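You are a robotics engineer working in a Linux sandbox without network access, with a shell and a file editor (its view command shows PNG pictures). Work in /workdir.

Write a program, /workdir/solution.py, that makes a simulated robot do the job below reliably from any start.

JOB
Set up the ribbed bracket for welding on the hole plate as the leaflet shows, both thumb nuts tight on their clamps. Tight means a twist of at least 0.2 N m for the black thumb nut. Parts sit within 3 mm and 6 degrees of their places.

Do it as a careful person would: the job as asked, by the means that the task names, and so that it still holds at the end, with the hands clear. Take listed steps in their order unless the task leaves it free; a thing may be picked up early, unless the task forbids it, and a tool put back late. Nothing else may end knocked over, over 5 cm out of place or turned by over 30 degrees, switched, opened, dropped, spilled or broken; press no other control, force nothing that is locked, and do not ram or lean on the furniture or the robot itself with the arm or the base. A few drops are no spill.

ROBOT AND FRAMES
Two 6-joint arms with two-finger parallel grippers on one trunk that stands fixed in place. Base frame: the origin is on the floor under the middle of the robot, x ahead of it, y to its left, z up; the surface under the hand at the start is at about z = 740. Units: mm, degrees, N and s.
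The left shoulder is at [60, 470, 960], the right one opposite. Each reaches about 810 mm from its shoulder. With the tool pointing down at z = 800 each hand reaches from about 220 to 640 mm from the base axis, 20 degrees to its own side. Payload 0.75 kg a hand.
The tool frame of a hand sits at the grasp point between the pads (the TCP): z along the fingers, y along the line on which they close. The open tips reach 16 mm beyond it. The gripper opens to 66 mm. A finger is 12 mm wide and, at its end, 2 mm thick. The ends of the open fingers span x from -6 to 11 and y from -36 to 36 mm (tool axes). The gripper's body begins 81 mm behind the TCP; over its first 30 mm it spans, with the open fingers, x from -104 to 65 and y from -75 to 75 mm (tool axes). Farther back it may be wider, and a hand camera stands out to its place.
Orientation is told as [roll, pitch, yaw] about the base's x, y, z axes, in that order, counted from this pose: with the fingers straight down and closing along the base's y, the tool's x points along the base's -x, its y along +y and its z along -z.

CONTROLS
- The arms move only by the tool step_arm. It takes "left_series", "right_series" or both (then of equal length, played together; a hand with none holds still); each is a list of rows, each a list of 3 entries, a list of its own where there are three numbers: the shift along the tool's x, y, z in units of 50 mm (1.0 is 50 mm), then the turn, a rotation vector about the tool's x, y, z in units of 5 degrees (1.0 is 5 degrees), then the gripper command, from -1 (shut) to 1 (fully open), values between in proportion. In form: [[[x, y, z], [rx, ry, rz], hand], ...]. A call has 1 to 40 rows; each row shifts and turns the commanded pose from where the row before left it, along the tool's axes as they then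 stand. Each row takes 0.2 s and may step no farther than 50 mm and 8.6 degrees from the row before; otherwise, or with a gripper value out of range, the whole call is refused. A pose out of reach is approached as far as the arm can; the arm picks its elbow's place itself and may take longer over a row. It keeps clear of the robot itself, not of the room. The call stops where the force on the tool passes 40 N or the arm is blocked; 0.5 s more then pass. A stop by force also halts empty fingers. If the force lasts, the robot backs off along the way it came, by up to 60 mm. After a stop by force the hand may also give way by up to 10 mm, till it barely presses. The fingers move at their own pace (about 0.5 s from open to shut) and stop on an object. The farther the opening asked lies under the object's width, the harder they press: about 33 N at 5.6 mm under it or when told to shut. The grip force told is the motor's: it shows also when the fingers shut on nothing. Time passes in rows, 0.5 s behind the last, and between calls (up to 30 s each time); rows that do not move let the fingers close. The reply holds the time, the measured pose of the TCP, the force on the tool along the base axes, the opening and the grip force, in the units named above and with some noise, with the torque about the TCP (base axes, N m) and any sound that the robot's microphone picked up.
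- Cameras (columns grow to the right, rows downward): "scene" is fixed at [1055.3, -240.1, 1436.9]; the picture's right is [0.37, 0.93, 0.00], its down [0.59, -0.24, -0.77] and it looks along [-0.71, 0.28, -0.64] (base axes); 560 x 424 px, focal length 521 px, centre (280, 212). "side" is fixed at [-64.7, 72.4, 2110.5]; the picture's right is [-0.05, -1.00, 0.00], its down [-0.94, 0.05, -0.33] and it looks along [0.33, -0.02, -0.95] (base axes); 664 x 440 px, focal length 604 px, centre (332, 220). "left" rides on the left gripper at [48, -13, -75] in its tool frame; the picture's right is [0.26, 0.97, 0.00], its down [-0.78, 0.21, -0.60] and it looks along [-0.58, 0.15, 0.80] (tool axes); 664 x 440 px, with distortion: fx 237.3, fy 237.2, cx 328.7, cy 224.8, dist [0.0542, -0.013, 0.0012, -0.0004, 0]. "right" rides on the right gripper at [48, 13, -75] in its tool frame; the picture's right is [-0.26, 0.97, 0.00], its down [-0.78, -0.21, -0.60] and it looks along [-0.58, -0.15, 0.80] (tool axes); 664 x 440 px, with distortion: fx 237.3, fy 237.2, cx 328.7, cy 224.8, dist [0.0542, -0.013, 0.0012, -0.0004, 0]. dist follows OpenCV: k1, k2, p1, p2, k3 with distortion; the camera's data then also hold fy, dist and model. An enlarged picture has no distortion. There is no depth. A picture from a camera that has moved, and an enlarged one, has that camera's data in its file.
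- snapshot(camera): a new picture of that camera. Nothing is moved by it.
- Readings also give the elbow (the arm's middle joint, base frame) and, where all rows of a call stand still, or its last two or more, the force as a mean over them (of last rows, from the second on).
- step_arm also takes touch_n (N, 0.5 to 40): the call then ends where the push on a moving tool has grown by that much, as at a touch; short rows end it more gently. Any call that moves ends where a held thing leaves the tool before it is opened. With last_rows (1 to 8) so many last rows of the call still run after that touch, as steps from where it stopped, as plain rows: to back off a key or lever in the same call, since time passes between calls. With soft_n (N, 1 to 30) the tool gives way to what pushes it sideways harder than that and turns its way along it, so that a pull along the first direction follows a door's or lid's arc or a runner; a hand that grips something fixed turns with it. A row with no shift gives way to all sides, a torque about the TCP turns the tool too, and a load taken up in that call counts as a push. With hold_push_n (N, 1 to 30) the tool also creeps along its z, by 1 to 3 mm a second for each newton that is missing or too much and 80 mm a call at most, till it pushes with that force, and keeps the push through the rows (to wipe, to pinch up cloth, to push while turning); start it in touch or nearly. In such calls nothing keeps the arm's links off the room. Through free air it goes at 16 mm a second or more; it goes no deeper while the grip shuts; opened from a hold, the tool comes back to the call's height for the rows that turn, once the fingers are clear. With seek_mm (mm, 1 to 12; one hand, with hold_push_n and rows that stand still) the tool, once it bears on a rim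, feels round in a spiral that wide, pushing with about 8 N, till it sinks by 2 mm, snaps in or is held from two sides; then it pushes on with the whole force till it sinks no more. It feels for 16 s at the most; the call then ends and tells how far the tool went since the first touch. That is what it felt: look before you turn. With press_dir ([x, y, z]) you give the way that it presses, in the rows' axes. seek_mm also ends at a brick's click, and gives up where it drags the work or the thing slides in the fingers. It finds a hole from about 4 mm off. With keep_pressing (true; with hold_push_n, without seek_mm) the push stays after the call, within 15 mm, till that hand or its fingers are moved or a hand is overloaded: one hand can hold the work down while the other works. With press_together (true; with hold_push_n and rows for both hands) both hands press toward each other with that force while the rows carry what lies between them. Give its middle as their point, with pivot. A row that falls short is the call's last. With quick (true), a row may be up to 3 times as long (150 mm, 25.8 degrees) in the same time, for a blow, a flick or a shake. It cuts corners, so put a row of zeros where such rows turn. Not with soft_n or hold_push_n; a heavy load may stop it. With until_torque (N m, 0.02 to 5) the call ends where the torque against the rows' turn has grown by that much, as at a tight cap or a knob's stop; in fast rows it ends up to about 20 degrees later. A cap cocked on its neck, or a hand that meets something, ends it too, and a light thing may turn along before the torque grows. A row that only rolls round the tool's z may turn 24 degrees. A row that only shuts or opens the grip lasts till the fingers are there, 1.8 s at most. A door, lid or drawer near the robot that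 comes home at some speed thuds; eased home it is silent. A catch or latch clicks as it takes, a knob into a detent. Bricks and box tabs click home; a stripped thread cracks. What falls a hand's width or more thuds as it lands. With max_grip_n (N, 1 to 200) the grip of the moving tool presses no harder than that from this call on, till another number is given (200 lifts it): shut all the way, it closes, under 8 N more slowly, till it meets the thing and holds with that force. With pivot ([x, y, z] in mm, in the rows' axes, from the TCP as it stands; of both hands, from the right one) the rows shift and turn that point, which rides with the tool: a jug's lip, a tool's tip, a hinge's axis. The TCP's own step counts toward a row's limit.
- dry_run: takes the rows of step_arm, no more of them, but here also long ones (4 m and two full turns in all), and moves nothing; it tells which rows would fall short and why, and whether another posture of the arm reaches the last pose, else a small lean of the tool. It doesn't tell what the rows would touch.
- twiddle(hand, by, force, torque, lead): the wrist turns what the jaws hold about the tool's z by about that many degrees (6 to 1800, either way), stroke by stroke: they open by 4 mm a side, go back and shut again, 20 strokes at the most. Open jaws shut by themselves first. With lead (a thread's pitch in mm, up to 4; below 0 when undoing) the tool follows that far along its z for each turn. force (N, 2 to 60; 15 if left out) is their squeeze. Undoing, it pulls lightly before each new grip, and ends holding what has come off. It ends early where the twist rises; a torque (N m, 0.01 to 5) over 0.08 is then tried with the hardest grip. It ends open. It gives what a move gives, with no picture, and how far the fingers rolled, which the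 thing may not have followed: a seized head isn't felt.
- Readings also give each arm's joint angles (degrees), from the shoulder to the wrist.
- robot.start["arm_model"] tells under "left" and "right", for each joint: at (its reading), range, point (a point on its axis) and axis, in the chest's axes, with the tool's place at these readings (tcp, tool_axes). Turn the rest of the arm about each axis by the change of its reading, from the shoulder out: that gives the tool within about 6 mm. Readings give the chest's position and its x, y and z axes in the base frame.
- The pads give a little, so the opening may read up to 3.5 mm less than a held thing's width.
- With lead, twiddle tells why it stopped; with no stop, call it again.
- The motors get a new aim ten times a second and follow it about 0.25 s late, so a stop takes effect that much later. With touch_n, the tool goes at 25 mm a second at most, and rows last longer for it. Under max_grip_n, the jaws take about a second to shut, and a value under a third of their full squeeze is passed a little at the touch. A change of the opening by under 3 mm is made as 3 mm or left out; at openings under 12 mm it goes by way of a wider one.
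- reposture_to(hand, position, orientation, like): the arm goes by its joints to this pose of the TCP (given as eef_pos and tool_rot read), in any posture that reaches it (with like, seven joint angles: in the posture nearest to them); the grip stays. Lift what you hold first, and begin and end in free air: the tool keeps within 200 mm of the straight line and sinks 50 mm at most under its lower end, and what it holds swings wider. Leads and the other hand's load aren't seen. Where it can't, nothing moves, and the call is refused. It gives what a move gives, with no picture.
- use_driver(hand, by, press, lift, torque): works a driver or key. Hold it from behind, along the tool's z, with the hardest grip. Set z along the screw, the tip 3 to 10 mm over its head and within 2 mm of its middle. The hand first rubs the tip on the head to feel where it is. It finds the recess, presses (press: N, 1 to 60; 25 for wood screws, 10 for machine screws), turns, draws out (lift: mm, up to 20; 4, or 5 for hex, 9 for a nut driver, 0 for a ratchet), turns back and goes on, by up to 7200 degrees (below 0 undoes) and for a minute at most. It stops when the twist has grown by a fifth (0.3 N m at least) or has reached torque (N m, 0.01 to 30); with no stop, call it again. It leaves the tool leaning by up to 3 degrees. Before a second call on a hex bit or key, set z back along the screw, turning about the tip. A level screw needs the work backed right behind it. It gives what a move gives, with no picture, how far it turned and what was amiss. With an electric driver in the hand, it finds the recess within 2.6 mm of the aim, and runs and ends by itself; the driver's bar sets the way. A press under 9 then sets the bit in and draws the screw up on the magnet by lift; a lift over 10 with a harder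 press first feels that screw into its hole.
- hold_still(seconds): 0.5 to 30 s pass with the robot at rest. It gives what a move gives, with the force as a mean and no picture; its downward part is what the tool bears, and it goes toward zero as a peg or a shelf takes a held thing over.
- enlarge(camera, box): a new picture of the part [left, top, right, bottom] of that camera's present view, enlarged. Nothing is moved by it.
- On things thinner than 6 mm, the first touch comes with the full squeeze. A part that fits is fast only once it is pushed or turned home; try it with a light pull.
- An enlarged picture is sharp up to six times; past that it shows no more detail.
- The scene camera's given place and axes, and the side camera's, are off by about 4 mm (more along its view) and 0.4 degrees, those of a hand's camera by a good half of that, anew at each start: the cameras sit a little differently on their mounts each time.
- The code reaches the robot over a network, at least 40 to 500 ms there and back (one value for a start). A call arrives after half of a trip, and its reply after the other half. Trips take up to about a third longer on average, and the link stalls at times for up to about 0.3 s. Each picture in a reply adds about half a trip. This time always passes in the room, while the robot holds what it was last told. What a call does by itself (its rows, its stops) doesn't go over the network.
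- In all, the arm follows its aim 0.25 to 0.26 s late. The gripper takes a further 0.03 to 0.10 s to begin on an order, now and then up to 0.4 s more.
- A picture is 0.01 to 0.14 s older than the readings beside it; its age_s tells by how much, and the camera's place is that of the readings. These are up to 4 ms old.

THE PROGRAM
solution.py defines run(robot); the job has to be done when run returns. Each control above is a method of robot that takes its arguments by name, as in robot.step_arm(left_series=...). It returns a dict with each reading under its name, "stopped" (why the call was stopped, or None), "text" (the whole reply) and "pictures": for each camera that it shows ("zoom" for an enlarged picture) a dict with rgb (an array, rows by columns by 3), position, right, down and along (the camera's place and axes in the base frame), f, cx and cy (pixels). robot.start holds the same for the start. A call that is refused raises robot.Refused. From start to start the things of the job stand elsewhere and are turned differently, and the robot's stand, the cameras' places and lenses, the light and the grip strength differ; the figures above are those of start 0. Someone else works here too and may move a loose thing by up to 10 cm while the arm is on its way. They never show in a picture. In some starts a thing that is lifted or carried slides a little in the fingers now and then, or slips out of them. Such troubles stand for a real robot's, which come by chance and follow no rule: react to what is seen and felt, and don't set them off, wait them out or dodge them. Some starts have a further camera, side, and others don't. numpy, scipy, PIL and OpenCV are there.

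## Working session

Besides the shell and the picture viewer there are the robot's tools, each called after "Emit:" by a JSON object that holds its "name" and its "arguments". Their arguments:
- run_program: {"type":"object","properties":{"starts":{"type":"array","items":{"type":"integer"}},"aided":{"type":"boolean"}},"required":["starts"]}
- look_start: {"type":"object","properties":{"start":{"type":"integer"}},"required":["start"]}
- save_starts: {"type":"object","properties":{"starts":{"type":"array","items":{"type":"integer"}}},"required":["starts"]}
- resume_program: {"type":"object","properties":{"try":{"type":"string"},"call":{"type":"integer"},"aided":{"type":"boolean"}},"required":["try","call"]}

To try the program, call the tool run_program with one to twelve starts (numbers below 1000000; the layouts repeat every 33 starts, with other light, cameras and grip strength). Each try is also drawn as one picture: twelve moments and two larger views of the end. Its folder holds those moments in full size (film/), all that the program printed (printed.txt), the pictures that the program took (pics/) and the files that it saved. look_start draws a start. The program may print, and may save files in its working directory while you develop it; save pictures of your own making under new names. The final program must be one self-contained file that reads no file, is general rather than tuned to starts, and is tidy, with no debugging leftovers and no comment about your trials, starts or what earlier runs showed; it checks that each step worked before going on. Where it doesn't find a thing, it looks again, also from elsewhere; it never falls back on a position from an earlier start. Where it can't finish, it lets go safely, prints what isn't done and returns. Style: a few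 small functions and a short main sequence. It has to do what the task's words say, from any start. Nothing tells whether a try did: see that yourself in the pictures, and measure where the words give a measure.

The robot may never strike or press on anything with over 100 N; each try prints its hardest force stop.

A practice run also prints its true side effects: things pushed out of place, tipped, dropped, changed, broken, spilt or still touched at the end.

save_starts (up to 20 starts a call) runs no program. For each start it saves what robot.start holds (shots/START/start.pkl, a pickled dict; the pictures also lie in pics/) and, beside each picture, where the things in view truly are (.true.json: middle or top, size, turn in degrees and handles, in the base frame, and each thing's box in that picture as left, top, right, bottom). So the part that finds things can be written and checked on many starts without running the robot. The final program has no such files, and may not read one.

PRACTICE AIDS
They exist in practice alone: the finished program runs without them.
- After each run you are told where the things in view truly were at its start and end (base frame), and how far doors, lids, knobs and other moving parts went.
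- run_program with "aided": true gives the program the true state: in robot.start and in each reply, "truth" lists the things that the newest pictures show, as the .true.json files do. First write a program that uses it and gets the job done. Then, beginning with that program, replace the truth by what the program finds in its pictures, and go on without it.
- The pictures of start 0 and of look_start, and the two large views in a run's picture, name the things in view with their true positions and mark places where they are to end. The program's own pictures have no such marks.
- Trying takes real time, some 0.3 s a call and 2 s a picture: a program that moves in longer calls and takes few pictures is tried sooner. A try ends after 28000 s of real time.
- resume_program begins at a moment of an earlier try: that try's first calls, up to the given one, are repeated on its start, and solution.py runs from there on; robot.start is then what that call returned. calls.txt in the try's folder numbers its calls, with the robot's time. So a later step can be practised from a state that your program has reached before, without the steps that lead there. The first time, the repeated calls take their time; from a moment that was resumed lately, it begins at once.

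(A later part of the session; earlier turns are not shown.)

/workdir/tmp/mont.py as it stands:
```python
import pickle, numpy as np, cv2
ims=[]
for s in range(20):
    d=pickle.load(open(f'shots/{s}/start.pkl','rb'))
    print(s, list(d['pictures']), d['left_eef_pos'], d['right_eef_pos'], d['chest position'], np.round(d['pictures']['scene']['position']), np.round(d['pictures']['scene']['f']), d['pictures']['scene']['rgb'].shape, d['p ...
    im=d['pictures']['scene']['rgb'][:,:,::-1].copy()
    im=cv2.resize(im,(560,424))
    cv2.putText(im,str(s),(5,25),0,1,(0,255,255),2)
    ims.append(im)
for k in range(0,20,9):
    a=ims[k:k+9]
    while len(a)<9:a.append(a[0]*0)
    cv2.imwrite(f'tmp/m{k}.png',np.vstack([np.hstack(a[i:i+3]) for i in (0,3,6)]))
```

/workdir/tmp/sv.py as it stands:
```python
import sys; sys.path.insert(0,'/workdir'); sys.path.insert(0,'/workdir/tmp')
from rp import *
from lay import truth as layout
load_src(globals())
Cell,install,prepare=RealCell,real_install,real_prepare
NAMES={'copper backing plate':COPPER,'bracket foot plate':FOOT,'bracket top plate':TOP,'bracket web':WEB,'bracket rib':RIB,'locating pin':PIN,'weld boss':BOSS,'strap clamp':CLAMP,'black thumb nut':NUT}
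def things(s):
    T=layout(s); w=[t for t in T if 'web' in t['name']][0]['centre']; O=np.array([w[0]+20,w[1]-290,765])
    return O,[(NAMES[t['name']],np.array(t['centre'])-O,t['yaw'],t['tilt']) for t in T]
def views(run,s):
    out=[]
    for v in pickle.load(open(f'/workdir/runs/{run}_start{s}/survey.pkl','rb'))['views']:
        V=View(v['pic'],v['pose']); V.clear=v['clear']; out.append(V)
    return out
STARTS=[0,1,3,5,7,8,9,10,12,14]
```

```bash
cd /workdir && cat src/d_arm.py src/z_debug.py
```

```text
# ---------------------------------------------------------------- the arms

UPPER_ARM, FOREARM = 305.8, 300.0
AXES, LINKS = (2, 1, 1, 0, 1, 0), (0, 0, UPPER_ARM, FOREARM, 0, 0)
HAND = frame([[0, 0, 1], [0, 1, 0], [-1, 0, 0]], (199.8, 0, 0))
JOINT_LOW, JOINT_HIGH = np.array([-110, -150, 19, -135, 11, -162]), np.array([110, -9.5, 152, 135, 119, 162])
JOINT_EASE = np.array([10, 10, 40, 50, 22, 30])
PARKED = np.array([0.0, -100, 105, 0, 85, 0])
MASSES = [(1, 200, 0.8), (2, 170, 0.7), (5, 80, 0.8)]  # link, mm along it, kg
BALLS = np.array([(1, x, 0, 0, 55) for x in range(60, 310, 60)] + [(2, x, 0, 0, 42) for x in range(50, 301, 50)]
                 + [(6, 0, 0, -2, 37), (6, 0, 0, -150, 48), (6, -75, 0, -112, 46)]
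                 + [(6, 0, y, z, 42) for y in (-36, 36) for z in (-48, -90)])  # link, place on it, radius
SAG = np.array([0, 0.15, 0.135, 0.9, 0.5, 0])  # degrees per N m of the arm's own weight
GIVE = np.array([1.3, 0.28, 0.15, 1.0, 1.0, 5.5])  # degrees per N m of load
FRICTION = np.array([0.14, 0.15, 0.33, 0.12, 0.13, 0.07])  # degrees by which a joint trails
FRICTION_RISE = np.array([0, 0.09, 0, 0, 0, 0])  # more of them per N m
MODEL_DOUBT = np.r_[8, 8, 8, 0.15, 0.15, 0.6, [2.0] * 6, 0, 0.05, 0.08, 0.15, 0.15, 0, 2, 2, 2, 0.4, 0.4, 0.4]
LOCAL_DOUBT = np.r_[[0.4] * 3, [0.12] * 3]


def chain(q):
    """The frames of the six joints and of the tool, from the shoulder."""
    frames = [SAME]
    for axis, link, degrees in zip(AXES, LINKS, np.moveaxis(q, -1, 0)):
        frames.append(frames[-1] @ shift(link, 0, 0) @ turn(axis, degrees))
    return np.stack([*frames[1:], frames[-1] @ HAND], -3)


def joints_for(tool):
    """The inverse of chain; out of reach the elbow comes out straight."""
    wrist = tool @ inv(HAND)
    x, y, z = np.moveaxis(wrist[..., :3, 3], -1, 0)
    reach = np.sqrt(x * x + y * y + z * z).clip(10, UPPER_ARM + FOREARM - 0.01)
    lift = np.arctan2(z, np.hypot(x, y)) + np.arccos((UPPER_ARM ** 2 + reach ** 2 - FOREARM ** 2) / (2 * UPPER_ARM * reach))
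    bend = np.arccos((reach ** 2 - UPPER_ARM ** 2 - FOREARM ** 2) / (2 * UPPER_ARM * FOREARM))
    waist = np.arctan2(y, x)
    m = turn(1, np.degrees(lift - bend)) @ turn(2, -np.degrees(waist)) @ wrist
    return np.degrees(np.stack([waist, -lift, bend, np.arctan2(m[..., 1, 0], -m[..., 2, 0]),
                                np.arccos(m[..., 0, 0].clip(-1, 1)), np.arctan2(m[..., 0, 1], m[..., 0, 2])], -1))


def torques(q, load):
    """Gravity's torques on the joints in N m: of the arm's own weight, and of a load in kg at the tool."""
    frames = chain(q)
    levers = np.stack([np.cross(UP, frames[..., k, :3, axis]) for k, axis in enumerate(AXES)], -2) * -0.00981

    def weight_at(link, along):
        point = frames[..., link, :3, 3] + along * frames[..., link, :3, 0]
        return ((point[..., None, :] - frames[..., :6, :3, 3]) * levers).sum(-1) * (np.arange(6) <= link)
    return sum(kg * weight_at(link, along) for link, along, kg in MASSES), load * weight_at(6, 0)


def strain(q):
    """How awkward a posture is: 0 at ease, endless beyond the joints' useful range."""
    room = np.minimum(q - JOINT_LOW, JOINT_HIGH - q)
    return np.where((room < 0).any(-1), np.inf, 3 * (ramp(-room, -JOINT_EASE, 0) ** 2).sum(-1))


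def within_range(q):
    """Postures cut back to the joints' range; an arm that is too straight keeps its aim."""
    missing = (JOINT_LOW[2] - 2 - q[..., 2:3]).clip(0)
    return (q + missing * [0, -0.5, 1, 0, -0.5, 0]).clip(JOINT_LOW - 2, JOINT_HIGH + 2)


def stairs(start, path, straight):
    """A path in pieces such that, where the elbow is straighter than given, it waits while the shoulder rises.

    If it bent at the same time, the friction of the two joints would read as a blow on the tool.
    """
    steps = np.diff(path, axis=0, prepend=[start])
    hard, pieces = (steps[:, 1] < -0.01) & (steps[:, 2] > 0.01) & (path[:, 2] < straight), []
    for rows in np.split(np.arange(len(path)), np.flatnonzero(np.diff(hard)) + 1):
        piece, before = path[rows], path[rows[0]] - steps[rows[0]]
        if hard[rows[0]]:
            pieces.append(piece + np.outer(piece[:, 2] - before[2], [0, 0, -1, 0, np.cos(np.radians(before[3])), 0]))
            piece = paced(np.array([pieces[-1][-1], piece[-1]]), 20)
        pieces.append(piece)
    return pieces


def paced(path, pace):
    """A path of the joints cut into rows of at most pace mm, with a gentle start and stop."""
    tools = chain(path)[:, 6]
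    steps = inv(tools[:-1]) @ tools[1:]
    rows = np.maximum(norm(steps[:, :3, 3], axis=1) / pace, norm(rotvec(steps[:, :3, :3]), axis=1) / 7.5)
    lengths = np.r_[0, np.cumsum(rows + 1e-9)]
    count = min(int(lengths[-1]) + 3, int(3 * lengths[-1]) + 1)
    speeds = np.minimum(np.minimum(np.arange(count), np.arange(count)[::-1]) + 1, 3)
    return np.stack([np.interp(np.cumsum(speeds) / speeds.sum() * lengths[-1], lengths, joint) for joint in path.T], 1)


def between(start, end, shares):
    step = gap(start, end)
    return np.array([frame(rot(share * step[3:]) @ start[:3, :3], start[:3, 3] + share * step[:3]) for share in shares])


class Arm:
    """One arm: a model of where its tool truly is, and a controller that allows for its sag and friction."""

    def __init__(self, robot, name):
        self.robot, self.name, self.side = robot, name, 1 if name == "left" else -1
        self.shoulder = shift(60, 470 * self.side, 960)
        self.base = shift(-500, 0, -765)
        self.command = self.part = self.grasp = self.hold = self.first_hold = self.other = None
        self.errors, self.covariance = np.zeros(30), np.diag(np.r_[MODEL_DOUBT, LOCAL_DOUBT] ** 2)
        self.trim, self.opening, self.load = np.zeros(6), OPEN, 0.0
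        self.read(robot.start)
        self.checked_at, self.in_step = self.q, False
        self.mount = self.told_mount = inv(self.reading) @ camera_pose(robot.start["pictures"][name])

    def call(self, control, **arguments):
        """Use one of the robot's controls and take both arms' readings from the reply."""
        try:
            reply = getattr(self.robot, control)(**arguments)
        except self.robot.Refused as refusal:
            raise Mishap(f"the {self.name} arm refused a move: {refusal}")
        self.read(reply)
        self.other.read(reply)
        short = "out of reach" in reply["text"]
        if reply["stopped"] or short:
            self.command = self.shoulder @ chain(self.q - SAG * torques(self.q, 0)[0])[6]
            self.trim, self.in_step = np.zeros(6), False
        for arm in (self, self.other):
            if arm.part and arm.width < arm.grasp.width / 2 - 0.5:
                part = arm.forget_part()
                part.lose()
                raise Mishap(f"the {part.kind.name} slipped out of the fingers")
        if short:
            raise Mishap(f"the {self.name} arm cannot reach there")
        if reply["stopped"]:
            raise Halt(f"the {self.name} arm was stopped: {reply['stopped']}")

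    def take_part(self, part, hold):
        self.part, self.hold, self.first_hold = part, hold, hold

    def forget_part(self):
        """Note that the held part is now on its own, where the hand has it."""
        part, self.part, self.load = self.part, None, 0.0
        part.pose = self.pose @ self.hold
        return part

    def read(self, reply):
        axes = Rotation.from_euler("xyz", reply[self.name + "_tool_rot"], degrees=True).as_matrix()
        self.reading = frame(axes, reply[self.name + "_eef_pos"]) @ DOWN
        self.q = joints_for(inv(self.shoulder) @ self.reading)
        self.width, self.force = reply[self.name + "_gripper_width"], np.array(reply[self.name + "_contact_force"])
        self.twist = reply[self.name + "_torque"][2]

    def bends(self, q, errors):
        return errors[6:12] + errors[12:18] * sum(torques(q, self.load))

    def frames(self, q, errors=None):
        """Where the joints and the tool truly are at these readings."""
        errors = self.errors if errors is None else errors
        frames = motion(errors[:6]) @ self.base @ self.shoulder @ chain(q + self.bends(q, errors))
        frames[..., 6, :, :] = frames[..., 6, :, :] @ motion(errors[18:24] + errors[24:])
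        return frames

    @property
    def pose(self):
        return self.frames(self.q)[6]

    def solve(self, tool):
        """The readings at which the tool truly has this pose."""
        errors = self.errors
        true = joints_for(inv(motion(errors[:6]) @ self.base @ self.shoulder) @ tool @ inv(motion(errors[18:24] + errors[24:])))
        q = true - self.bends(true - errors[6:12], errors)
        return np.where(true[..., 2:3] < 5, true, q)

    def balls(self, q):
        """Centres and radii of balls that cover the arm and what it holds."""
        held = apply(self.hold, thinned(self.part.kind.shape.corners, 16)) if self.part else []
        balls = np.vstack([BALLS, *((6, *point, 12) for point in held)])
        frames = self.frames(q)[..., balls[:, 0].astype(int), :3, :]
        return (frames @ np.c_[balls[:, 1:4], np.ones(len(balls))][..., None])[..., 0], balls[:, 4]

    def blocks(self):
        """Sets of corners that cover the gripper and the forearm."""
        pose, cube = self.pose, 36 * np.array(list(itertools.product((-1, 1), repeat=3)))
        return ([apply(pose, corners + [0, side * self.width / 2, 0]) for corners, side in BLOCKS]
                + [centre + cube for centre in self.balls(self.q)[0][:11]])

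    def picture(self, points):
        return picture_of(self.robot, self.name, self.pose @ self.mount, points)

    def find_fingertips(self):
        """Learn how the camera truly sits on the hand, from its own open fingertips."""
        tips = Fingertips()
        view = View(self.picture(apply(self.pose, tips.edges[:, :3] * 1.2)), self.told_mount)
        found = fit(view, [(tips, SAME)], self.told_mount[:3, 3], doubt(2.5, 0.25))
        note("fingertips", self.name, found, view, [(tips, SAME)])  #D
        self.mount = inv(found.motion) @ self.told_mount
        return found.score > 0.6

    def sighting(self, errors, camera):
        """The step by which the world would seem moved, seen from the camera's pose, if the model had these errors."""
        return gap(SAME, camera @ inv(self.frames(self.q, errors)[6] @ self.mount))

    def sighting_rates(self, errors, camera):
        here = self.sighting(errors, camera)
        return np.array([self.sighting(errors + nudge, camera) - here for nudge in np.eye(30) * 0.01]).T / 0.01

    def register(self, view, bodies, others=(), least=0.4):
        """Fit the known bodies in the view; if they are there, correct the view's pose and the arm's model."""
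        fade = np.r_[np.ones(24), [np.exp(-norm(self.q - self.checked_at) / 25)] * 6]
        start, covariance = self.errors * fade, self.covariance * np.outer(fade, fade)
        covariance[24:, 24:] += np.diag(LOCAL_DOUBT ** 2 * (1.1 - fade[24:] ** 2))
        rates = self.sighting_rates(start, view.pose)
        spread = 1.5 * np.linalg.cholesky(rates @ covariance @ rates.T)
        found = fit(view, bodies, np.zeros(3), spread, others)
        note("register", self.name, found, view, bodies, others)  #D
        if found.score < least or found.count < 60:
            return False
        errors, noise = start, spread @ inv(found.weight) @ spread.T
        for _ in range(3):
            rates = self.sighting_rates(errors, view.pose)
            gain = covariance @ rates.T @ inv(rates @ covariance @ rates.T + noise)
            errors = start + gain @ (spread @ found.step - self.sighting(errors, view.pose) + rates @ (errors - start))
        self.errors, self.covariance, self.checked_at = errors, covariance - gain @ rates @ covariance, self.q
        view.pose = inv(found.motion) @ view.pose
        return True

    def reposture(self, q):
        """Go to a posture through free air; after that the commanded pose is known, unless the move was stopped."""
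        self.command, self.trim, self.in_step = self.shoulder @ chain(self.neutral(q))[6], np.zeros(6), True
        angles = Rotation.from_matrix((self.command @ DOWN)[:3, :3]).as_euler("xyz", degrees=True)
        like = np.insert(q * [-self.side, 1, 1, -self.side, 1, -self.side] + [0, 78.8, 11.2, 0, 0, 0], 2, 0)
        with suppress(Halt):
            self.call("reposture_to", hand=self.name, position=self.command[:3, 3].tolist(), orientation=angles.tolist(), like=like.tolist())

    def neutral(self, q, press=0.0):
        """The order that balances the arm at q, pressing down with so many newtons."""
        own, load = torques(q, self.load - press / 9.81)
        return q - SAG * own - GIVE * load

    def order(self, aims):
        """Send the arm through these joint orders, a row each."""
        rows, grip = [], float(2 * self.opening / OPEN - 1)
        for aim in self.shoulder @ chain(np.array(aims))[:, 6]:
            aim = motion(self.trim, aim[:3, 3]) @ aim
            step = gap(SAME, inv(self.command) @ aim)
            for pose in between(self.command, aim, np.linspace(0, 1, int(max(norm(step[:3]) / 49, norm(step[3:]) / 8.5)) + 2)[1:]):
                step, self.command = gap(SAME, inv(self.command) @ pose), pose
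                rows.append([(step[:3] / 50).tolist(), (step[3:] / 5).tolist(), grip])
        for first in range(0, len(rows), 40):
            self.call("step_arm", **{self.name + "_series": rows[first:first + 40]})

    def stirred(self, path):
        """For each joint, how surely it has to move to follow a path."""
        return np.tanh((abs(path - self.q).max(0) / 0.1) ** 3)

    def lead(self, path, press=0.0):
        """Lead the joints along a path, ahead of them by their friction."""
        ways = np.tanh(np.diff(path, axis=0, prepend=[self.q]) / 0.02)
        ways[-1] = np.tanh((path[-1] - (path[-4] if len(path) > 3 else self.q)) / 0.02)
        friction = FRICTION + FRICTION_RISE * abs(sum(torques(path, self.load)))
        aims = self.neutral(path, press) + friction * ways * self.stirred(path)
        self.order([*aims, aims[-1]])

    def learn(self, aim, stirred):
        """Trim later orders by a share of what the joints that moved through free air have missed their aim by."""
        miss = (aim - self.q).clip(-2, 2)
        step = (miss - (0.6 if self.in_step else 0.3) * miss.clip(-1, 1)) * stirred
        self.trim = self.trim + gap(*chain(np.array([self.q, self.q + step]))[:, 6])

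    def follow(self, path, free=True):
        """Go along a path of the joints, more gently after a stop; in free air, learn from where they land."""
        before = self.q  #D
        stirred = self.stirred(path)
        for stops in range(4):
            try:
                for piece in stairs(self.q, path, 44 + 15 * stops):
                    self.lead(piece)
                break
            except Halt:
                if stops == 3:
                    raise
                path = paced(np.vstack([self.q, path[norm(path - self.q, axis=1).argmin():]]), 15 - 5 * stops)
        trace(self, before, path, free)  #D
        if free:
            self.learn(path[-1], stirred)

    def line(self, start, end):
        return self.solve(between(start, end, np.linspace(0, 1, 12)))

    def move(self, tool, pace=30.0, free=True):
        """Move the tool in a straight line."""
        path = self.line(self.pose, tool)
        if abs(path - path.clip(JOINT_LOW, JOINT_HIGH)).max() > 6:
            raise Mishap(f"the {self.name} arm cannot reach there")
        self.follow(paced(path, pace), free)

    def settle(self, tool, points, sideways, upward, free=True):
        """Nudge the tool till the points on it are that near their places; tells the miss as a share of that."""
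        for tries_left in (3, 2, 1, 0):
            misses = abs(apply(tool, points) - apply(self.pose, points))
            miss = max(norm(misses[:, :2], axis=1).max() / sideways, misses[:, 2].max() / upward)
            note("settle", self.name, tries_left, miss, gap(self.pose, tool))  #D
            if miss < 1 or not tries_left:
                return miss
            self.move(tool, 10, free)

    def relax(self):
        """Stay, with no more push on the joints than bears the arm and its load."""
        self.order([self.neutral(self.q)])

    def grip(self, opening):
        """Set the opening, and wait till the fingers are there or have met something."""
        self.opening, before = opening, self.width
        for _ in range(3):
            with suppress(Halt):
                if abs(self.width - opening) > 2:
                    self.call("step_arm", **{self.name + "_series": [[[0, 0, 0], [0, 0, 0], float(2 * opening / OPEN - 1)]]})
                if abs(self.width - before) > 1:
                    return


# ================================================================ development only
import os, pickle, time, traceback
cv2.setNumThreads(1)
LOG, TRACE, DEV = [], [], dict(n=0, robot=None, draw=True)


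def say(*a):
    r = DEV["robot"]
    text = " ".join(np.array2string(np.asarray(x), precision=2, suppress_small=True, max_line_width=200).replace("\n", "") if isinstance(x, np.ndarray)
                    else f"{x:.2f}" if isinstance(x, float) else str(x) for x in a)
    with open("log.txt", "a") as f:
        f.write(f"[{r.calls if r else 0} t{r.t if r else 0:.0f} cpu{time.process_time():.0f}] {text}\n")


def overlay(view, bodies, others=()):
    im = view.rgb[:, :, ::-1].copy()
    im[view.clear == 0] = im[view.clear == 0] * 0.75 + np.array([40, 0, 0])
    state = RANDOM.bit_generator.state
    pts, px, n = visible_edges(view, bodies, others, 900)
    RANDOM.bit_generator.state = state
    if len(px):
        o, s = view.nearest_edges(px, n, 2.0)
        for p, oo, ss in zip(px, o, s):
            cv2.circle(im, tuple((p * 16).astype(int)), 9, (0, 255, 0) if ss > .3 and abs(oo) < .8 else (255, 0, 255), -1, cv2.LINE_AA, 4)
    return im


def note(what, *a):
    if len(a) > 2 and isinstance(a[1], Fit):
        name, found, view, bodies, *others = a
        DEV["n"] += 1
        say(what, name, f"#{DEV['n']} score {found.score:.2f} n{found.count}", found.spread @ found.step)
        if DEV["draw"]:
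            im = overlay(view, [(s, found.motion @ p) for s, p in bodies], others[0] if others else ())
            cv2.putText(im, f"{DEV['n']} {what} {name} {found.score:.2f}", (5, 18), 0, .6, (0, 255, 255), 2)
            os.makedirs("ov", exist_ok=True)
            cv2.imwrite(f"ov/{DEV['n']:03d}.jpg", im, [cv2.IMWRITE_JPEG_QUALITY, 88])
    else:
        say(what, *a)


def trace(arm, before, path, free):
    TRACE.append(dict(arm=arm.name, before=before, path=path, free=free, q=arm.q, load=arm.load, trim=arm.trim.copy(),
                      force=arm.force, t=DEV["robot"].t))


def truth(kind):
    r = DEV["robot"]
    key = kind.name.split()[0 if "plate" in kind.name else -1]
    return " ".join(f"<{np.subtract(t['centre'], r.origin).round().astype(int).tolist()} y{t.get('yaw')} t{t.get('tilt')}>" for t in r.truth or [] if key in t["name"])


import ctypes, fcntl
LIBC, real_identify = ctypes.CDLL("libc.so.6"), identify


def identify(*a):
    while not DEV.get("lock") and DEV["robot"]:
        for k in range(3):
            f = open(f"/tmp/slot{k}", "w")
            try:
                fcntl.flock(f, fcntl.LOCK_EX | fcntl.LOCK_NB)
                DEV["lock"] = f
                break
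            except OSError:
                f.close()
        else:
            LIBC.malloc_trim(0)
            import select
            select.select([], [], [], 1.0)
    return real_identify(*a)


MOST_FAILURES = 4
real_prepare, real_install, RealCell = prepare, install, Cell


def Cell(robot):
    return restore(robot) if resuming(robot) else RealCell(robot)


def install(cell, kind, place):
    if not any(part.kind is kind and part.place is not None and np.allclose(part.place, place) for part in cell.parts):
        checkpoint(cell, kind.name)
        try:
            real_install(cell, kind, place)
        except Mishap as mishap:
            if kind not in (NUT, RIB, BOSS, CLAMP) or not DEV.get("go on", True):
                raise
            say("SKIPPED", mishap)
            print("SKIPPED", mishap)
            recover(cell, True)
            for part in cell.parts:
                part.failures = 0
                if part.kind is kind and part.place is None and part.pose is not None and engaged(part, place):
                    part.place = place


def prepare(cell):
    if not resuming(cell.robot):
        real_prepare(cell)


class Recorder:
    """Passes calls on and keeps the replies, so that a try can be replayed without the robot."""

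    def __init__(self, robot, calls=0):
        self.inner, self.start, self.Refused, self.calls, self.t, self.truth = robot, robot.start, robot.Refused, calls, 0, None
        self.file, self.origin = open("replies.pkl", "wb"), np.zeros(3)
        self.keep("start", {}, robot.start)

    def keep(self, name, args, reply):
        slim = dict(reply)
        slim["pictures"] = {k: dict(p, rgb=cv2.imencode(".png", p["rgb"], [cv2.IMWRITE_PNG_COMPRESSION, 1])[1]) for k, p in reply.get("pictures", {}).items()}
        pickle.dump((name, args, slim), self.file)
        self.file.flush()
        self.t = reply.get("t", self.t)
        self.truth = reply.get("truth") or self.truth
        for t in self.truth or []:
            if "web" in t["name"] and not self.origin.any():
                self.origin = np.r_[np.add(t["centre"][:2], (20, -290)), 765]

    def __getattr__(self, name):
        def call(**args):
            if DEV.get("lock"):
                DEV.pop("lock").close()
            LIBC.malloc_trim(0)
            reply = getattr(self.inner, name)(**args)
            self.calls += 1
            self.keep(name, args, reply)
            if reply.get("stopped"):
                say("STOPPED", name, reply["stopped"])
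            for line in reply.get("text", "").splitlines():
                if "sound" in line or "heard" in line or "out of reach" in line:
                    say("SOUND", line)
            return reply
        return call


def develop(body):
    def run(robot):
        DEV["robot"] = robot = Recorder(robot)
        try:
            body(robot)
        except Exception:
            say(traceback.format_exc())
            print(traceback.format_exc()[-600:])
        pickle.dump(TRACE, open("trace.pkl", "wb"))
        say("end")
    return run


ARM_STATE = "base command hold first_hold errors covariance trim opening load checked_at in_step mount told_mount".split()


def checkpoint(cell, label):
    r = DEV["robot"]
    kinds = {k.name: k for k, _ in LEAFLET}
    state = dict(t=r.t, pos=cell.arms[0].reading[:3, 3] + cell.arms[1].reading[:3, 3], lenses=cell.robot.start["pictures"],
                 arms=[dict({k: getattr(a, k) for k in ARM_STATE}, part=a.part and cell.parts.index(a.part),
                            grasp=a.grasp and dict(a.grasp.__dict__)) for a in cell.arms],
                 parts=[(p.pose, p.place, p.failures, p.tight) for p in cell.parts], label=label, origin=r.origin)
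    state["lenses"] = {k: dict(p, rgb=np.zeros(p["rgb"].shape[:2] + (0,))) for k, p in state["lenses"].items()}
    pickle.dump(state, open(f"state_{r.t:.1f}.pkl", "wb"))
    say("CHECKPOINT", label, "call", r.calls)
    pickle.dump(TRACE, open("trace.pkl", "wb"))


def resuming(robot):
    return robot.start["t"] > 1


def restore(robot):
    import glob
    where = np.add(robot.start["left_eef_pos"], robot.start["right_eef_pos"])
    files = [f for f in glob.glob("/workdir/runs/*/state_*.pkl") if abs(float(f.split("state_")[1][:-4]) - robot.start["t"]) < 3]
    states = [pickle.load(open(f, "rb")) for f in sorted(files, key=lambda f: -os.path.getmtime(f))]
    state = min(states, key=lambda s: round(norm(s["pos"] - where), 1))
    say("RESUMED", state["label"], state["t"], robot.start["t"], norm(state["pos"] - where))
    robot.start = dict(robot.start, pictures=state["lenses"])
    cell = RealCell(robot)
    for p, (p.pose, p.place, p.failures, p.tight) in zip(cell.parts, state["parts"]):
        pass
    for arm, s in zip(cell.arms, state["arms"]):
        arm.__dict__.update(s)
        arm.part = None if s["part"] is None else cell.parts[s["part"]]
        if s["grasp"]:
            arm.grasp = copy.copy(PIN.grasps[0])
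            arm.grasp.__dict__.update(s["grasp"])
    DEV["state"], robot.origin = state, state["origin"]
    return cell
```

```bash
cd /workdir && cat lg.sh ov.py rp.py tmp/f1.py tmp/ed.py; ls runs | tr '\n' ' '; ls runs/025_start0 | head -30; du -sh runs; df -h /workdir | tail -1
```

```text
#!/bin/bash
# lg.sh RUN_START FROM TO [exclude-regex]: log lines between two call numbers
awk -v a=$2 -v b=$3 '{n=substr($1,2)+0; if (n>=a && n<=b) print}' /workdir/runs/${1/_/_start}/log.txt | grep -Ev "${4:-option}" | sed -E 's/ cpu[0-9]+//; s/ +/ /g; s/\[ /[/g; s/np.float64//g; s/array//g; s/stopped in (row [0-9]+).*limit at 40 N.*/\1 40N/' | cut -c1-${W:-170}
"""ov.py RUN n n n ... -> tmp/a.png"""
import sys,cv2,glob
from mont import mont
d=glob.glob('/workdir/runs/'+sys.argv[1].replace('_','_start'))[0]
ns=[]
for a in sys.argv[2:]:
    ns+=list(range(int(a.split('-')[0]),int(a.split('-')[1])+1)) if '-' in a else [int(a)]
ims=[cv2.imread(f'{d}/ov/{n:03d}.jpg') for n in ns]
mont([i for i in ims if i is not None],'/workdir/tmp/a.png',1 if len(ims)==1 else 2 if len(ims)<=4 else 3)
"""Helpers to read a try's records."""
import pickle,glob,cv2,numpy as np,sys
np.set_printoptions(precision=2,suppress=True,linewidth=220)
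def rdir(n): return '/workdir/runs/'+n.replace('_','_start')
def replies(n,pics=False):
    out=[]
    with open(rdir(n)+'/replies.pkl','rb') as f:
        while True:
            try: name,args,r=pickle.load(f)
            except Exception: break
            if pics:
                for p in r['pictures'].values(): p['rgb']=cv2.imdecode(p['rgb'],1)
            out.append((name,args,r))
    return out
def load_src(g,extra=()):
    for f in sorted(glob.glob('/workdir/src/*.py'))+list(extra): exec(compile(open(f).read(),f,'exec'),g)
exec(open('/workdir/tmp/sv.py').read())
import time
run=sys.argv[1]
for s in map(int,sys.argv[2:]):
    O,T=things(s); V=views(run,s); d=pickle.load(open(f'/workdir/runs/{run}_start{s}/survey.pkl','rb'))
    class R: start=pickle.load(open(f'/workdir/shots/{s}/start.pkl','rb'))
    cell=Cell(R); cell.arms[0].base=d['bases'][0]
    print('start',s)
    for kind in (WEB,RIB,FOOT,TOP,COPPER,CLAMP,PIN,NUT,BOSS):
        opts=[]
        def note(w,*a): opts.append(a)
        t=time.process_time(); identify(cell,kind,V,TABLE_AREA,True); st=any(p.kind is kind and p.pose is None for p in cell.parts); identify(cell,kind,V,TABLE_AREA,False); t=time.process_time()-t
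        tr=np.array([c for k,c,_,_ in T if k is kind]); out=[]
        for p in cell.parts:
            if p.kind is kind:
                if p.pose is None: out.append('LOST'); continue
                c=apply(p.pose,(kind.shape.corners.min(0)+kind.shape.corners.max(0))/2); e=c-tr[norm(tr-c,axis=1).argmin()]
                sc=[o[1] for o in opts if norm(o[2]-p.middle)<.01][0]
                out.append(f"{sc:.2f} {e.round(1)} t{angle(p.pose[:3,2],UP):.0f}")
        false=[o[1] for o in opts if norm(tr-o[2],axis=1).min()>15]
        print(f'  {kind.name[:8]:8} {t:.1f}s'+'*'*st,' | '.join(out),'false %.2f'%max(false+[0]))
"""Small helper for editing the sources."""
class Ed:
    def __init__(s,name):
        import glob
        s.p=glob.glob(f'/workdir/src/{name}*')[0]; s.s=open(s.p).read()
    def rep(s,a,b):
        assert s.s.count(a)==1,(s.s.count(a),a)
        s.s=s.s.replace(a,b); s.save(); return s
    def cut(s,a,b,new):
        assert s.s.count(a)==1,(s.s.count(a),a)
        i=s.s.index(a); j=s.s.index(b,i+1) if b else len(s.s)
        s.s=s.s[:i]+new+s.s[j:]; s.save(); return s
    def save(s): open(s.p,'w').write(s.s)
010_start0 011_start0 012_start0 012_start1 012_start14 013_start0 013_start14 014_start0 015_start0 016_start0 016_start1 017_start0 018_start0 018_start1 018_start10 018_start12 018_start14 018_start3 018_start5 018_start7 018_start8 018_start9 019_start0 020_start0 020_start5 021_start0 021_start33 021_start66 021_start99 022_start0 022_start33 022_start66 022_start99 023_start10 023_start12 023_start16 023_start17 023_start18 023_start3 023_start4 023_start5 023_start6 023_start7 023_start8 023_start9 024_start12 024_start17 024_start4 024_start5 024_start6 024_start7 024_start8 024_start9 025_start0 025_start1 025_start11 025_start13 025_start14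 025_start15 025_start16 025_start2 025_start3 calls.txt
film
film.png
log.txt
ov
pics
printed.txt
replies.pkl
solution.py
state_1013.8.pkl
state_1061.8.pkl
state_1105.2.pkl
state_1151.7.pkl
state_121.7.pkl
state_1297.0.pkl
state_185.6.pkl
state_221.6.pkl
state_261.9.pkl
state_292.9.pkl
state_341.3.pkl
state_405.0.pkl
state_664.8.pkl
state_894.4.pkl
state_926.8.pkl
state_968.1.pkl
trace.pkl
3.2G	runs
/dev/vda        252G  5.1G   77G   7% /
```

```bash
cd /workdir && cat src/a_geometry.py | sed -n 1,213p | head -230; cat tmp/sv.py; cat mont.py
```

```text
"""Sets up the ribbed bracket on the hole plate, as the leaflet shows.

Things are found by laying edge models of them on camera pictures. All poses are 4 x 4 matrices in the station's
frame: origin in the middle of the hole plate's top, x away from the robot, y along the plate, z up; mm and degrees.
"""
import copy
import itertools
from contextlib import suppress

import cv2
import numpy as np
from numpy.linalg import inv, norm
from scipy.spatial import ConvexHull, cKDTree
from scipy.spatial.transform import Rotation

# ---------------------------------------------------------------- poses

UP = np.array([0.0, 0.0, 1.0])
SAME = np.eye(4)


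def rot(vector):
    return Rotation.from_rotvec(np.radians(vector)).as_matrix()


def rotvec(matrix):
    return np.degrees(Rotation.from_matrix(matrix).as_rotvec())


def frame(axes=np.eye(3), origin=(0, 0, 0)):
    pose = np.eye(4)
    pose[:3, :3], pose[:3, 3] = axes, origin
    return pose


def shift(*offset):
    return frame(origin=offset)


def turn(axis, degrees):
    """A turn about axis 0, 1 or 2; an array of angles gives an array of turns."""
    radians, i, j = np.radians(degrees), (axis + 1) % 3, (axis + 2) % 3
    pose = np.tile(SAME, (*np.shape(radians), 1, 1))
    pose[..., i, i] = pose[..., j, j] = np.cos(radians)
    pose[..., j, i], pose[..., i, j] = np.sin(radians), -np.sin(radians)
    return pose


def apply(pose, points):
    """The points moved by a pose, or by each of an array of poses."""
    origin = pose[..., None, :3, 3] if pose.ndim > 2 else pose[:3, 3]
    return np.asarray(points, float) @ np.swapaxes(pose[..., :3, :3], -1, -2) + origin


def unit(vectors):
    return vectors / np.maximum(norm(vectors, axis=-1, keepdims=True), 1e-9)


def motion(step, about=np.zeros(3)):
    """The motion of a step (shift, rotation vector) that turns about the given point."""
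    return frame(rot(step[3:]), about + step[:3]) @ shift(*-about)


def gap(start, end):
    """The step (shift, rotation vector) that leads from one pose to another."""
    return np.r_[end[:3, 3] - start[:3, 3], rotvec(end[:3, :3] @ start[:3, :3].T)]


def angle(a, b):
    return np.degrees(np.arccos(np.clip((a * b).sum(-1), -1, 1)))


def ramp(value, start, full):
    """0 up to start, 1 at full, and growing on from there."""
    return np.maximum((value - start) / (full - start), 0)


def doubt(shifts, turns, axes=SAME):
    """A spread: one column for each way in which a pose may be off by one sigma, along and about the given axes."""
    return np.kron(np.eye(2), axes[:3, :3]) * np.r_[np.broadcast_to(shifts, 3), np.broadcast_to(turns, 3)]


# ---------------------------------------------------------------- shapes

def outline(length, width, radius=0.0, x=0.0, y=0.0):
    """A rectangle with rounded corners, anticlockwise."""
    steps = np.linspace(0, 90, 7) if radius else [45]
    return np.array([(x + sx * (length / 2 - radius) + radius * np.cos(np.radians(90 * k + a)),
                      y + sy * (width / 2 - radius) + radius * np.sin(np.radians(90 * k + a)))
                     for k, (sx, sy) in enumerate([(1, 1), (-1, 1), (-1, -1), (1, -1)]) for a in steps])


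def circle(diameter, x=0.0, y=0.0):
    a = np.linspace(0, 2 * np.pi, 40, endpoint=False)
    return np.c_[x + diameter / 2 * np.cos(a), y + diameter / 2 * np.sin(a)]


def side_normals(loop):
    along = unit(np.roll(loop, -1, 0) - loop)
    return np.c_[along[:, 1], -along[:, 0], np.zeros(len(loop))]


def inset(loop, by):
    after = side_normals(loop)[:, :2]
    before = np.roll(after, 1, 0)
    return loop - by * (after + before) / (1 + (after * before).sum(1, keepdims=True))


class Slab:
    """Loops (points, lower chamfer, upper chamfer) extruded from z0 to z1; all but the first are holes."""
    CELL, RIM = 0.2, 8.0

    def __init__(self, loops, z0, z1, place=SAME):
        self.loops = [(p if i == 0 else p[::-1], lo, hi) for i, (p, lo, hi) in enumerate(loops)]
        self.z0, self.z1, self.place = z0, z1, place
        self.low, self.high = np.r_[loops[0][0].min(0), z0], np.r_[loops[0][0].max(0), z1]
        self.fields = [self.field([inset(p, (lo, 0, hi)[k]) for p, lo, hi in self.loops]) for k in range(3)]

    def field(self, loops):
        size = np.ceil((self.high - self.low + 2 * self.RIM)[:2] / self.CELL).astype(int) + 1
        solid = np.zeros(size[::-1], np.uint8)
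        corners = [np.round((p - self.low[:2] + self.RIM) / self.CELL * 16).astype(np.int32) for p in loops]
        cv2.fillPoly(solid, corners, 1, shift=4)
        return (cv2.distanceTransform(1 - solid, cv2.DIST_L2, 5) - cv2.distanceTransform(solid, cv2.DIST_L2, 5)) * self.CELL

    def distance(self, points):
        """Signed distance of points given in the slab's own frame."""
        flat = points[..., :2] - self.low[:2] + self.RIM
        near = np.clip(flat, 0, (np.array(self.fields[0].shape[::-1]) - 1) * self.CELL)
        col, row = np.moveaxis(np.round(near / self.CELL).astype(int), -1, 0)
        lower, middle, upper = (f[row, col] for f in self.fields)
        under, over = self.z0 - points[..., 2], points[..., 2] - self.z1
        return np.maximum.reduce([middle + norm(flat - near, axis=-1), under, over,
                                  (lower + under) * 0.707, (upper + over) * 0.707])

    def hides(self, points, eye):
        """Which of the points it hides from the eye (both in its own frame)."""
        rays = eye - points + 1e-9
        a, b = (self.low - points) / rays, (self.high - points) / rays
        enter, leave = np.minimum(a, b).max(1).clip(0), np.maximum(a, b).min(1).clip(None, 1)
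        hidden = enter < leave
        share = enter[hidden, None] + (leave - enter)[hidden, None] * np.linspace(0.12, 0.995, 14) ** 2
        hidden[hidden] = (self.distance(points[hidden, None] + share[..., None] * rays[hidden, None]) < -0.05).any(1)
        return hidden

    def solid(self):
        """Points that fill it, 2 mm apart at most."""
        axes = [np.linspace(lo + 0.2, hi - 0.2, int((hi - lo) / 2) + 2) for lo, hi in zip(self.low, self.high)]
        points = np.stack(np.meshgrid(*axes), -1).reshape(-1, 3)
        return apply(self.place, points[self.distance(points) < 0.4])

    def edges(self, spacing):
        """Samples of its edges, as rows of: point, tangent, the two faces' normals, 1 for a crease."""
        rows = []
        for loop, lo, hi in self.loops:
            walls = side_normals(loop)
            for z, chamfer, cap in ((self.z0, lo, -UP), (self.z1, hi, UP)):
                caps, bevels = np.tile(cap, (len(loop), 1)), unit(walls + cap)
                rims = [(0, 0, walls, caps)] if not chamfer else [(chamfer, 0, bevels, caps), (0, chamfer, walls, bevels)]
                for inward, back, first, second in rims:
                    rows.append(rim_samples(inset(loop, inward), z - cap[2] * back, first, second, spacing))
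            height = self.z1 - hi - self.z0 - lo
            count = max(1, round(height / spacing))
            for z in self.z0 + lo + height * (np.arange(count) + 0.5) / count:
                before = np.roll(walls, 1, 0)
                rows.append(np.c_[loop, np.full(len(loop), z), np.tile(UP, (len(loop), 1)), walls, before,
                                  (walls * before).sum(1) < 0.85])
        rows = np.vstack(rows)
        axes = [rows[:, k:k + 3] @ self.place[:3, :3].T for k in (3, 6, 9)]
        return np.c_[apply(self.place, rows[:, :3]), *axes, rows[:, 12]]


def rim_samples(loop, z, first, second, spacing):
    sides = np.roll(loop, -1, 0) - loop
    lengths = norm(sides, axis=1)
    ends = np.cumsum(lengths)
    count = max(12, round(ends[-1] / spacing))
    at = (np.arange(count) + 0.37) * ends[-1] / count
    k = np.searchsorted(ends, at)
    points = loop[k] + unit(sides[k]) * (at - ends[k] + lengths[k])[:, None]
    return np.c_[points, np.full(count, z), unit(sides[k]), np.zeros(count), first[k], second[k], np.ones(count)]


class Shape:
    """A rigid body made of slabs."""

    def __init__(self, *slabs, spacing=1.2):
        self.slabs = slabs
        self.edges = np.vstack([slab.edges(spacing) for slab in slabs])
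        self.solid = np.vstack([slab.solid() for slab in slabs])
        self.corners = self.edges[ConvexHull(self.edges[:, :3]).vertices, :3]
        self.middle = self.solid.mean(0)
        self.radius = norm(self.corners - self.middle, axis=1).max()

    def distance(self, points):
        return np.min([slab.distance(apply(inv(slab.place), points)) for slab in self.slabs], axis=0)

    def hides(self, pose, points, eye):
        backs = [inv(pose @ slab.place) for slab in self.slabs]
        return np.any([slab.hides(apply(b, points), apply(b, eye)) for slab, b in zip(self.slabs, backs)], axis=0)


def hull_points(corners, spacing):
    """Points that cover the surface of the corners' convex hull."""
    points = [corners]
    for a, b, c in corners[ConvexHull(corners).simplices]:
        count = int(norm([a - b, b - c, c - a], axis=1).max() / spacing) + 1
        shares = np.array([(i, j) for i in range(count + 1) for j in range(count + 1 - i)]) / count
        points.append(a + shares @ [b - a, c - a])
    points = np.vstack(points)
    return points[np.unique(np.round(points / spacing), axis=0, return_index=True)[1]]


import sys; sys.path.insert(0,'/workdir'); sys.path.insert(0,'/workdir/tmp')
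from rp import *
from lay import truth as layout
load_src(globals())
Cell,install,prepare=RealCell,real_install,real_prepare
NAMES={'copper backing plate':COPPER,'bracket foot plate':FOOT,'bracket top plate':TOP,'bracket web':WEB,'bracket rib':RIB,'locating pin':PIN,'weld boss':BOSS,'strap clamp':CLAMP,'black thumb nut':NUT}
def things(s):
    T=layout(s); w=[t for t in T if 'web' in t['name']][0]['centre']; O=np.array([w[0]+20,w[1]-290,765])
    return O,[(NAMES[t['name']],np.array(t['centre'])-O,t['yaw'],t['tilt']) for t in T]
def views(run,s):
    out=[]
    for v in pickle.load(open(f'/workdir/runs/{run}_start{s}/survey.pkl','rb'))['views']:
        V=View(v['pic'],v['pose']); V.clear=v['clear']; out.append(V)
    return out
STARTS=[0,1,3,5,7,8,9,10,12,14]
import pickle,sys,cv2,numpy as np
def mont(ims,f,cols=2,size=(664,440)):
    ims=[cv2.resize(i,size,interpolation=cv2.INTER_AREA) if i.shape[1::-1]!=size else i for i in ims]
    while len(ims)%cols: ims.append(ims[0]*0)
    cv2.imwrite(f,np.vstack([np.hstack(ims[i:i+cols]) for i in range(0,len(ims),cols)]))
if __name__=='__main__':
    L={e['name']:e for e in pickle.load(open(sys.argv[1],'rb'))}
    ims=[]
    for n in sys.argv[3:]:
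        im=L[n]['pic']['rgb'][:,:,::-1].copy(); cv2.putText(im,n,(5,20),0,.7,(0,255,255),2); ims.append(im)
    mont(ims,sys.argv[2])
```

```bash
cd /workdir && for s in 0 1 2 3 11 13 14 15 16; do echo "== $s"; grep -E "MISHAP|GAVE|SKIPPED|found|CAUGHT" runs/025_start$s/log.txt | sed -E 's/ cpu[0-9]+//; s/ +/ /g' | cut -c1-210 | grep -v "found" | head -24; done
```

```text
== 0
[549 t1163] MISHAP the weld boss is not where it was seen <[-102, 277, -15] y-36.0 t0> <[118, -20, -15] y126.0 t0>
[564 t1193] MISHAP the fingers missed the weld boss <[-102, 277, -15] y-36.0 t0> <[118, -20, -15] y126.0 t0>
[572 t1207] MISHAP the fingers missed the weld boss <[-102, 277, -15] y-36.0 t0> <[118, -20, -15] y126.0 t0>
[576 t1213] MISHAP the weld boss is not where it was seen <[-102, 277, -15] y-36.0 t0> <[118, -20, -15] y126.0 t0>
[613 t1294] MISHAP the weld boss is not where it was seen <[-102, 277, -15] y-36.0 t0> <[118, -20, -15] y126.0 t0>
[613 t1294] SKIPPED a weld boss could not be fitted: the weld boss is not where it was seen
== 1
[202 t369] MISHAP the thumb nut is not where it was seen <[99, 87, -17] y128.0 t0> <[-178, 91, -17] y-129.0 t0>
[230 t419] MISHAP the thumb nut is not where it was seen <[99, 88, -17] y125.0 t0> <[-178, 91, -17] y-129.0 t0>
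[258 t471] MISHAP the thumb nut is not where it was seen <[145, 15, -11] y31.0 t90> <[-178, 91, -17] y-129.0 t0>
[269 t488] MISHAP no hand can take the thumb nut <[145, 15, -11] y31.0 t90> <[-178, 91, -17] y-129.0 t0>
[271 t493] MISHAP no hand can take the thumb nut <[145, 15, -11] y31.0 t90> <[-178, 91, -17] y-129.0 t0>
[271 t493] SKIPPED a thumb nut could not be fitted: no hand can take the thumb nut
[273 t495] MISHAP no hand can take the thumb nut <[145, 15, -11] y31.0 t90> <[-178, 91, -17] y-129.0 t0>
[275 t497] MISHAP no hand can take the thumb nut <[145, 15, -11] y31.0 t90> <[-178, 91, -17] y-129.0 t0>
[277 t500] MISHAP no hand can take the thumb nut <[145, 15, -11] y31.0 t90> <[-178, 91, -17] y-129.0 t0>
[279 t502] MISHAP no hand can take the thumb nut <[145, 15, -11] y31.0 t90> <[-178, 91, -17] y-129.0 t0>
[281 t504] MISHAP no hand can take the thumb nut <[145, 15, -11] y31.0 t90> <[-178, 91, -17] y-129.0 t0>
[281 t504] SKIPPED a thumb nut could not be fitted: no hand can take the thumb nut
[357 t638] MISHAP the rib does not sit in its place <[58, 356, 5] y0.0 t0> <[58, 312, 5] y0.0 t0> <[58, 268, 5] y0.0 t0> <[0, -48, 34] y180.0 t0>
[382 t672] MISHAP the rib does not sit in its place <[58, 356, 5] y0.0 t0> <[58, 312, 5] y0.0 t0> <[58, 268, 5] y0.0 t0> <[1, -47, 34] y180.0 t1>
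[407 t704] MISHAP the rib does not sit in its place <[58, 356, 5] y0.0 t0> <[58, 312, 5] y0.0 t0> <[58, 268, 5] y0.0 t0> <[0, -47, 34] y-180.0 t1>
[431 t736] MISHAP the rib does not sit in its place <[58, 356, 5] y0.0 t0> <[58, 312, 5] y0.0 t0> <[58, 268, 5] y0.0 t0> <[1, -47, 34] y180.0 t1>
[570 t1006] MISHAP the rib does not sit in its place <[1, 49, 34] y179.0 t0> <[0, 17, 34] y180.0 t0> <[0, -15, 34] y180.0 t0> <[0, -47, 34] y-180.0 t0>
[596 t1039] MISHAP no hand can take the top plate <[184, -313, -22] y-72.0 t0>
[598 t1070] MISHAP no hand can take the top plate <[184, -313, -22] y-72.0 t0>
[600 t1100] MISHAP no hand can take the top plate <[184, -313, -22] y-72.0 t0>
[602 t1132] MISHAP no hand can take the top plate <[184, -313, -22] y-72.0 t0>
[604 t1160] MISHAP no hand can take the top plate <[184, -313, -22] y-72.0 t0>
[604 t1160] GAVE UP a top plate could not be fitted: no hand can take the top plate
== 2
== 3
== 11
[57 t115] MISHAP no hand can take the strap clamp <[-119, 4, -14] y-109.0 t0> <[127, -104, -18] y137.0 t11>
[59 t147] MISHAP no hand can take the strap clamp <[-119, 4, -14] y-109.0 t0> <[127, -104, -18] y137.0 t11>
[61 t161] MISHAP no hand can take the strap clamp <[-119, 4, -14] y-109.0 t0> <[127, -104, -18] y137.0 t11>
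[63 t174] MISHAP no hand can take the strap clamp <[-119, 4, -14] y-109.0 t0> <[127, -104, -18] y137.0 t11>
[65 t186] MISHAP no hand can take the strap clamp <[-119, 4, -14] y-109.0 t0> <[127, -104, -18] y137.0 t11>
[65 t186] GAVE UP a strap clamp could not be fitted: no hand can take the strap clamp
== 13
== 14
[247 t476] MISHAP the fingers missed the strap clamp <[-141, -87, -18] y68.0 t11> <[0, -115, 11] y-90.0 t0>
[251 t485] MISHAP the strap clamp is not where it was seen <[-141, -87, -18] y68.0 t11> <[0, -115, 11] y-90.0 t0>
[261 t508] MISHAP the strap clamp is not where it was seen <[-141, -87, -18] y68.0 t11> <[0, -115, 11] y-90.0 t0>
[275 t543] MISHAP the fingers missed the strap clamp <[-141, -87, -18] y68.0 t11> <[0, -115, 11] y-90.0 t0>
[279 t554] MISHAP the strap clamp is not where it was seen <[-141, -87, -18] y68.0 t11> <[0, -115, 11] y-90.0 t0>
[279 t554] SKIPPED a strap clamp could not be fitted: the strap clamp is not where it was seen
[671 t1280] MISHAP the rib slipped out of the fingers <[58, 356, 5] y0.0 t0> <[58, 312, 5] y0.0 t0> <[58, 268, 5] y0.0 t0> <[54, 224, 5] y0.0 t0>
[706 t1335] MISHAP the rib does not sit in its place <[58, 356, 5] y0.0 t0> <[58, 312, 5] y0.0 t0> <[58, 268, 5] y0.0 t0> <[1, -48, 34] y0.0 t0>
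[836 t1568] MISHAP the top plate is not where it was seen <[121, -247, -13] y-136.0 t7>
[857 t1609] MISHAP the right arm was stopped: stopped in row 6 (right hand): the force on the tool passed its limit at 40 N (the readings are from after the stop); the commanded pose is now the measured one <[1
[869 t1627] MISHAP the right arm was stopped: stopped in row 6 (right hand): the force on the tool passed its limit at 40 N (the readings are from after the stop); the commanded pose is now the measured one <[1
[880 t1645] MISHAP the right arm was stopped: stopped in row 8 (right hand): the force on the tool passed its limit at 40 N (the readings are from after the stop); the commanded pose is now the measured one <[1
[902 t1676] MISHAP the right arm was stopped: stopped in row 2 (right hand): the force on the tool passed its limit at 40 N (the readings are from after the stop); the commanded pose is now the measured one <[8
[902 t1676] GAVE UP a top plate could not be fitted: the right arm was stopped: stopped in row 2 (right hand): the force on the tool passed its limit at 40 N (the readings are from after the stop); the commande
== 15
== 16
[97 t196] CAUGHT the left arm cannot reach there
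[97 t196] MISHAP the left arm cannot reach there <[83, 466, 1] y-116.0 t0> <[3, -79, 25] y78.0 t8>
[354 t668] MISHAP the thumb nut is not where it was seen <[196, -161, -17] y-89.0 t0> <[0, -125, 29] y-79.0 t0>
```

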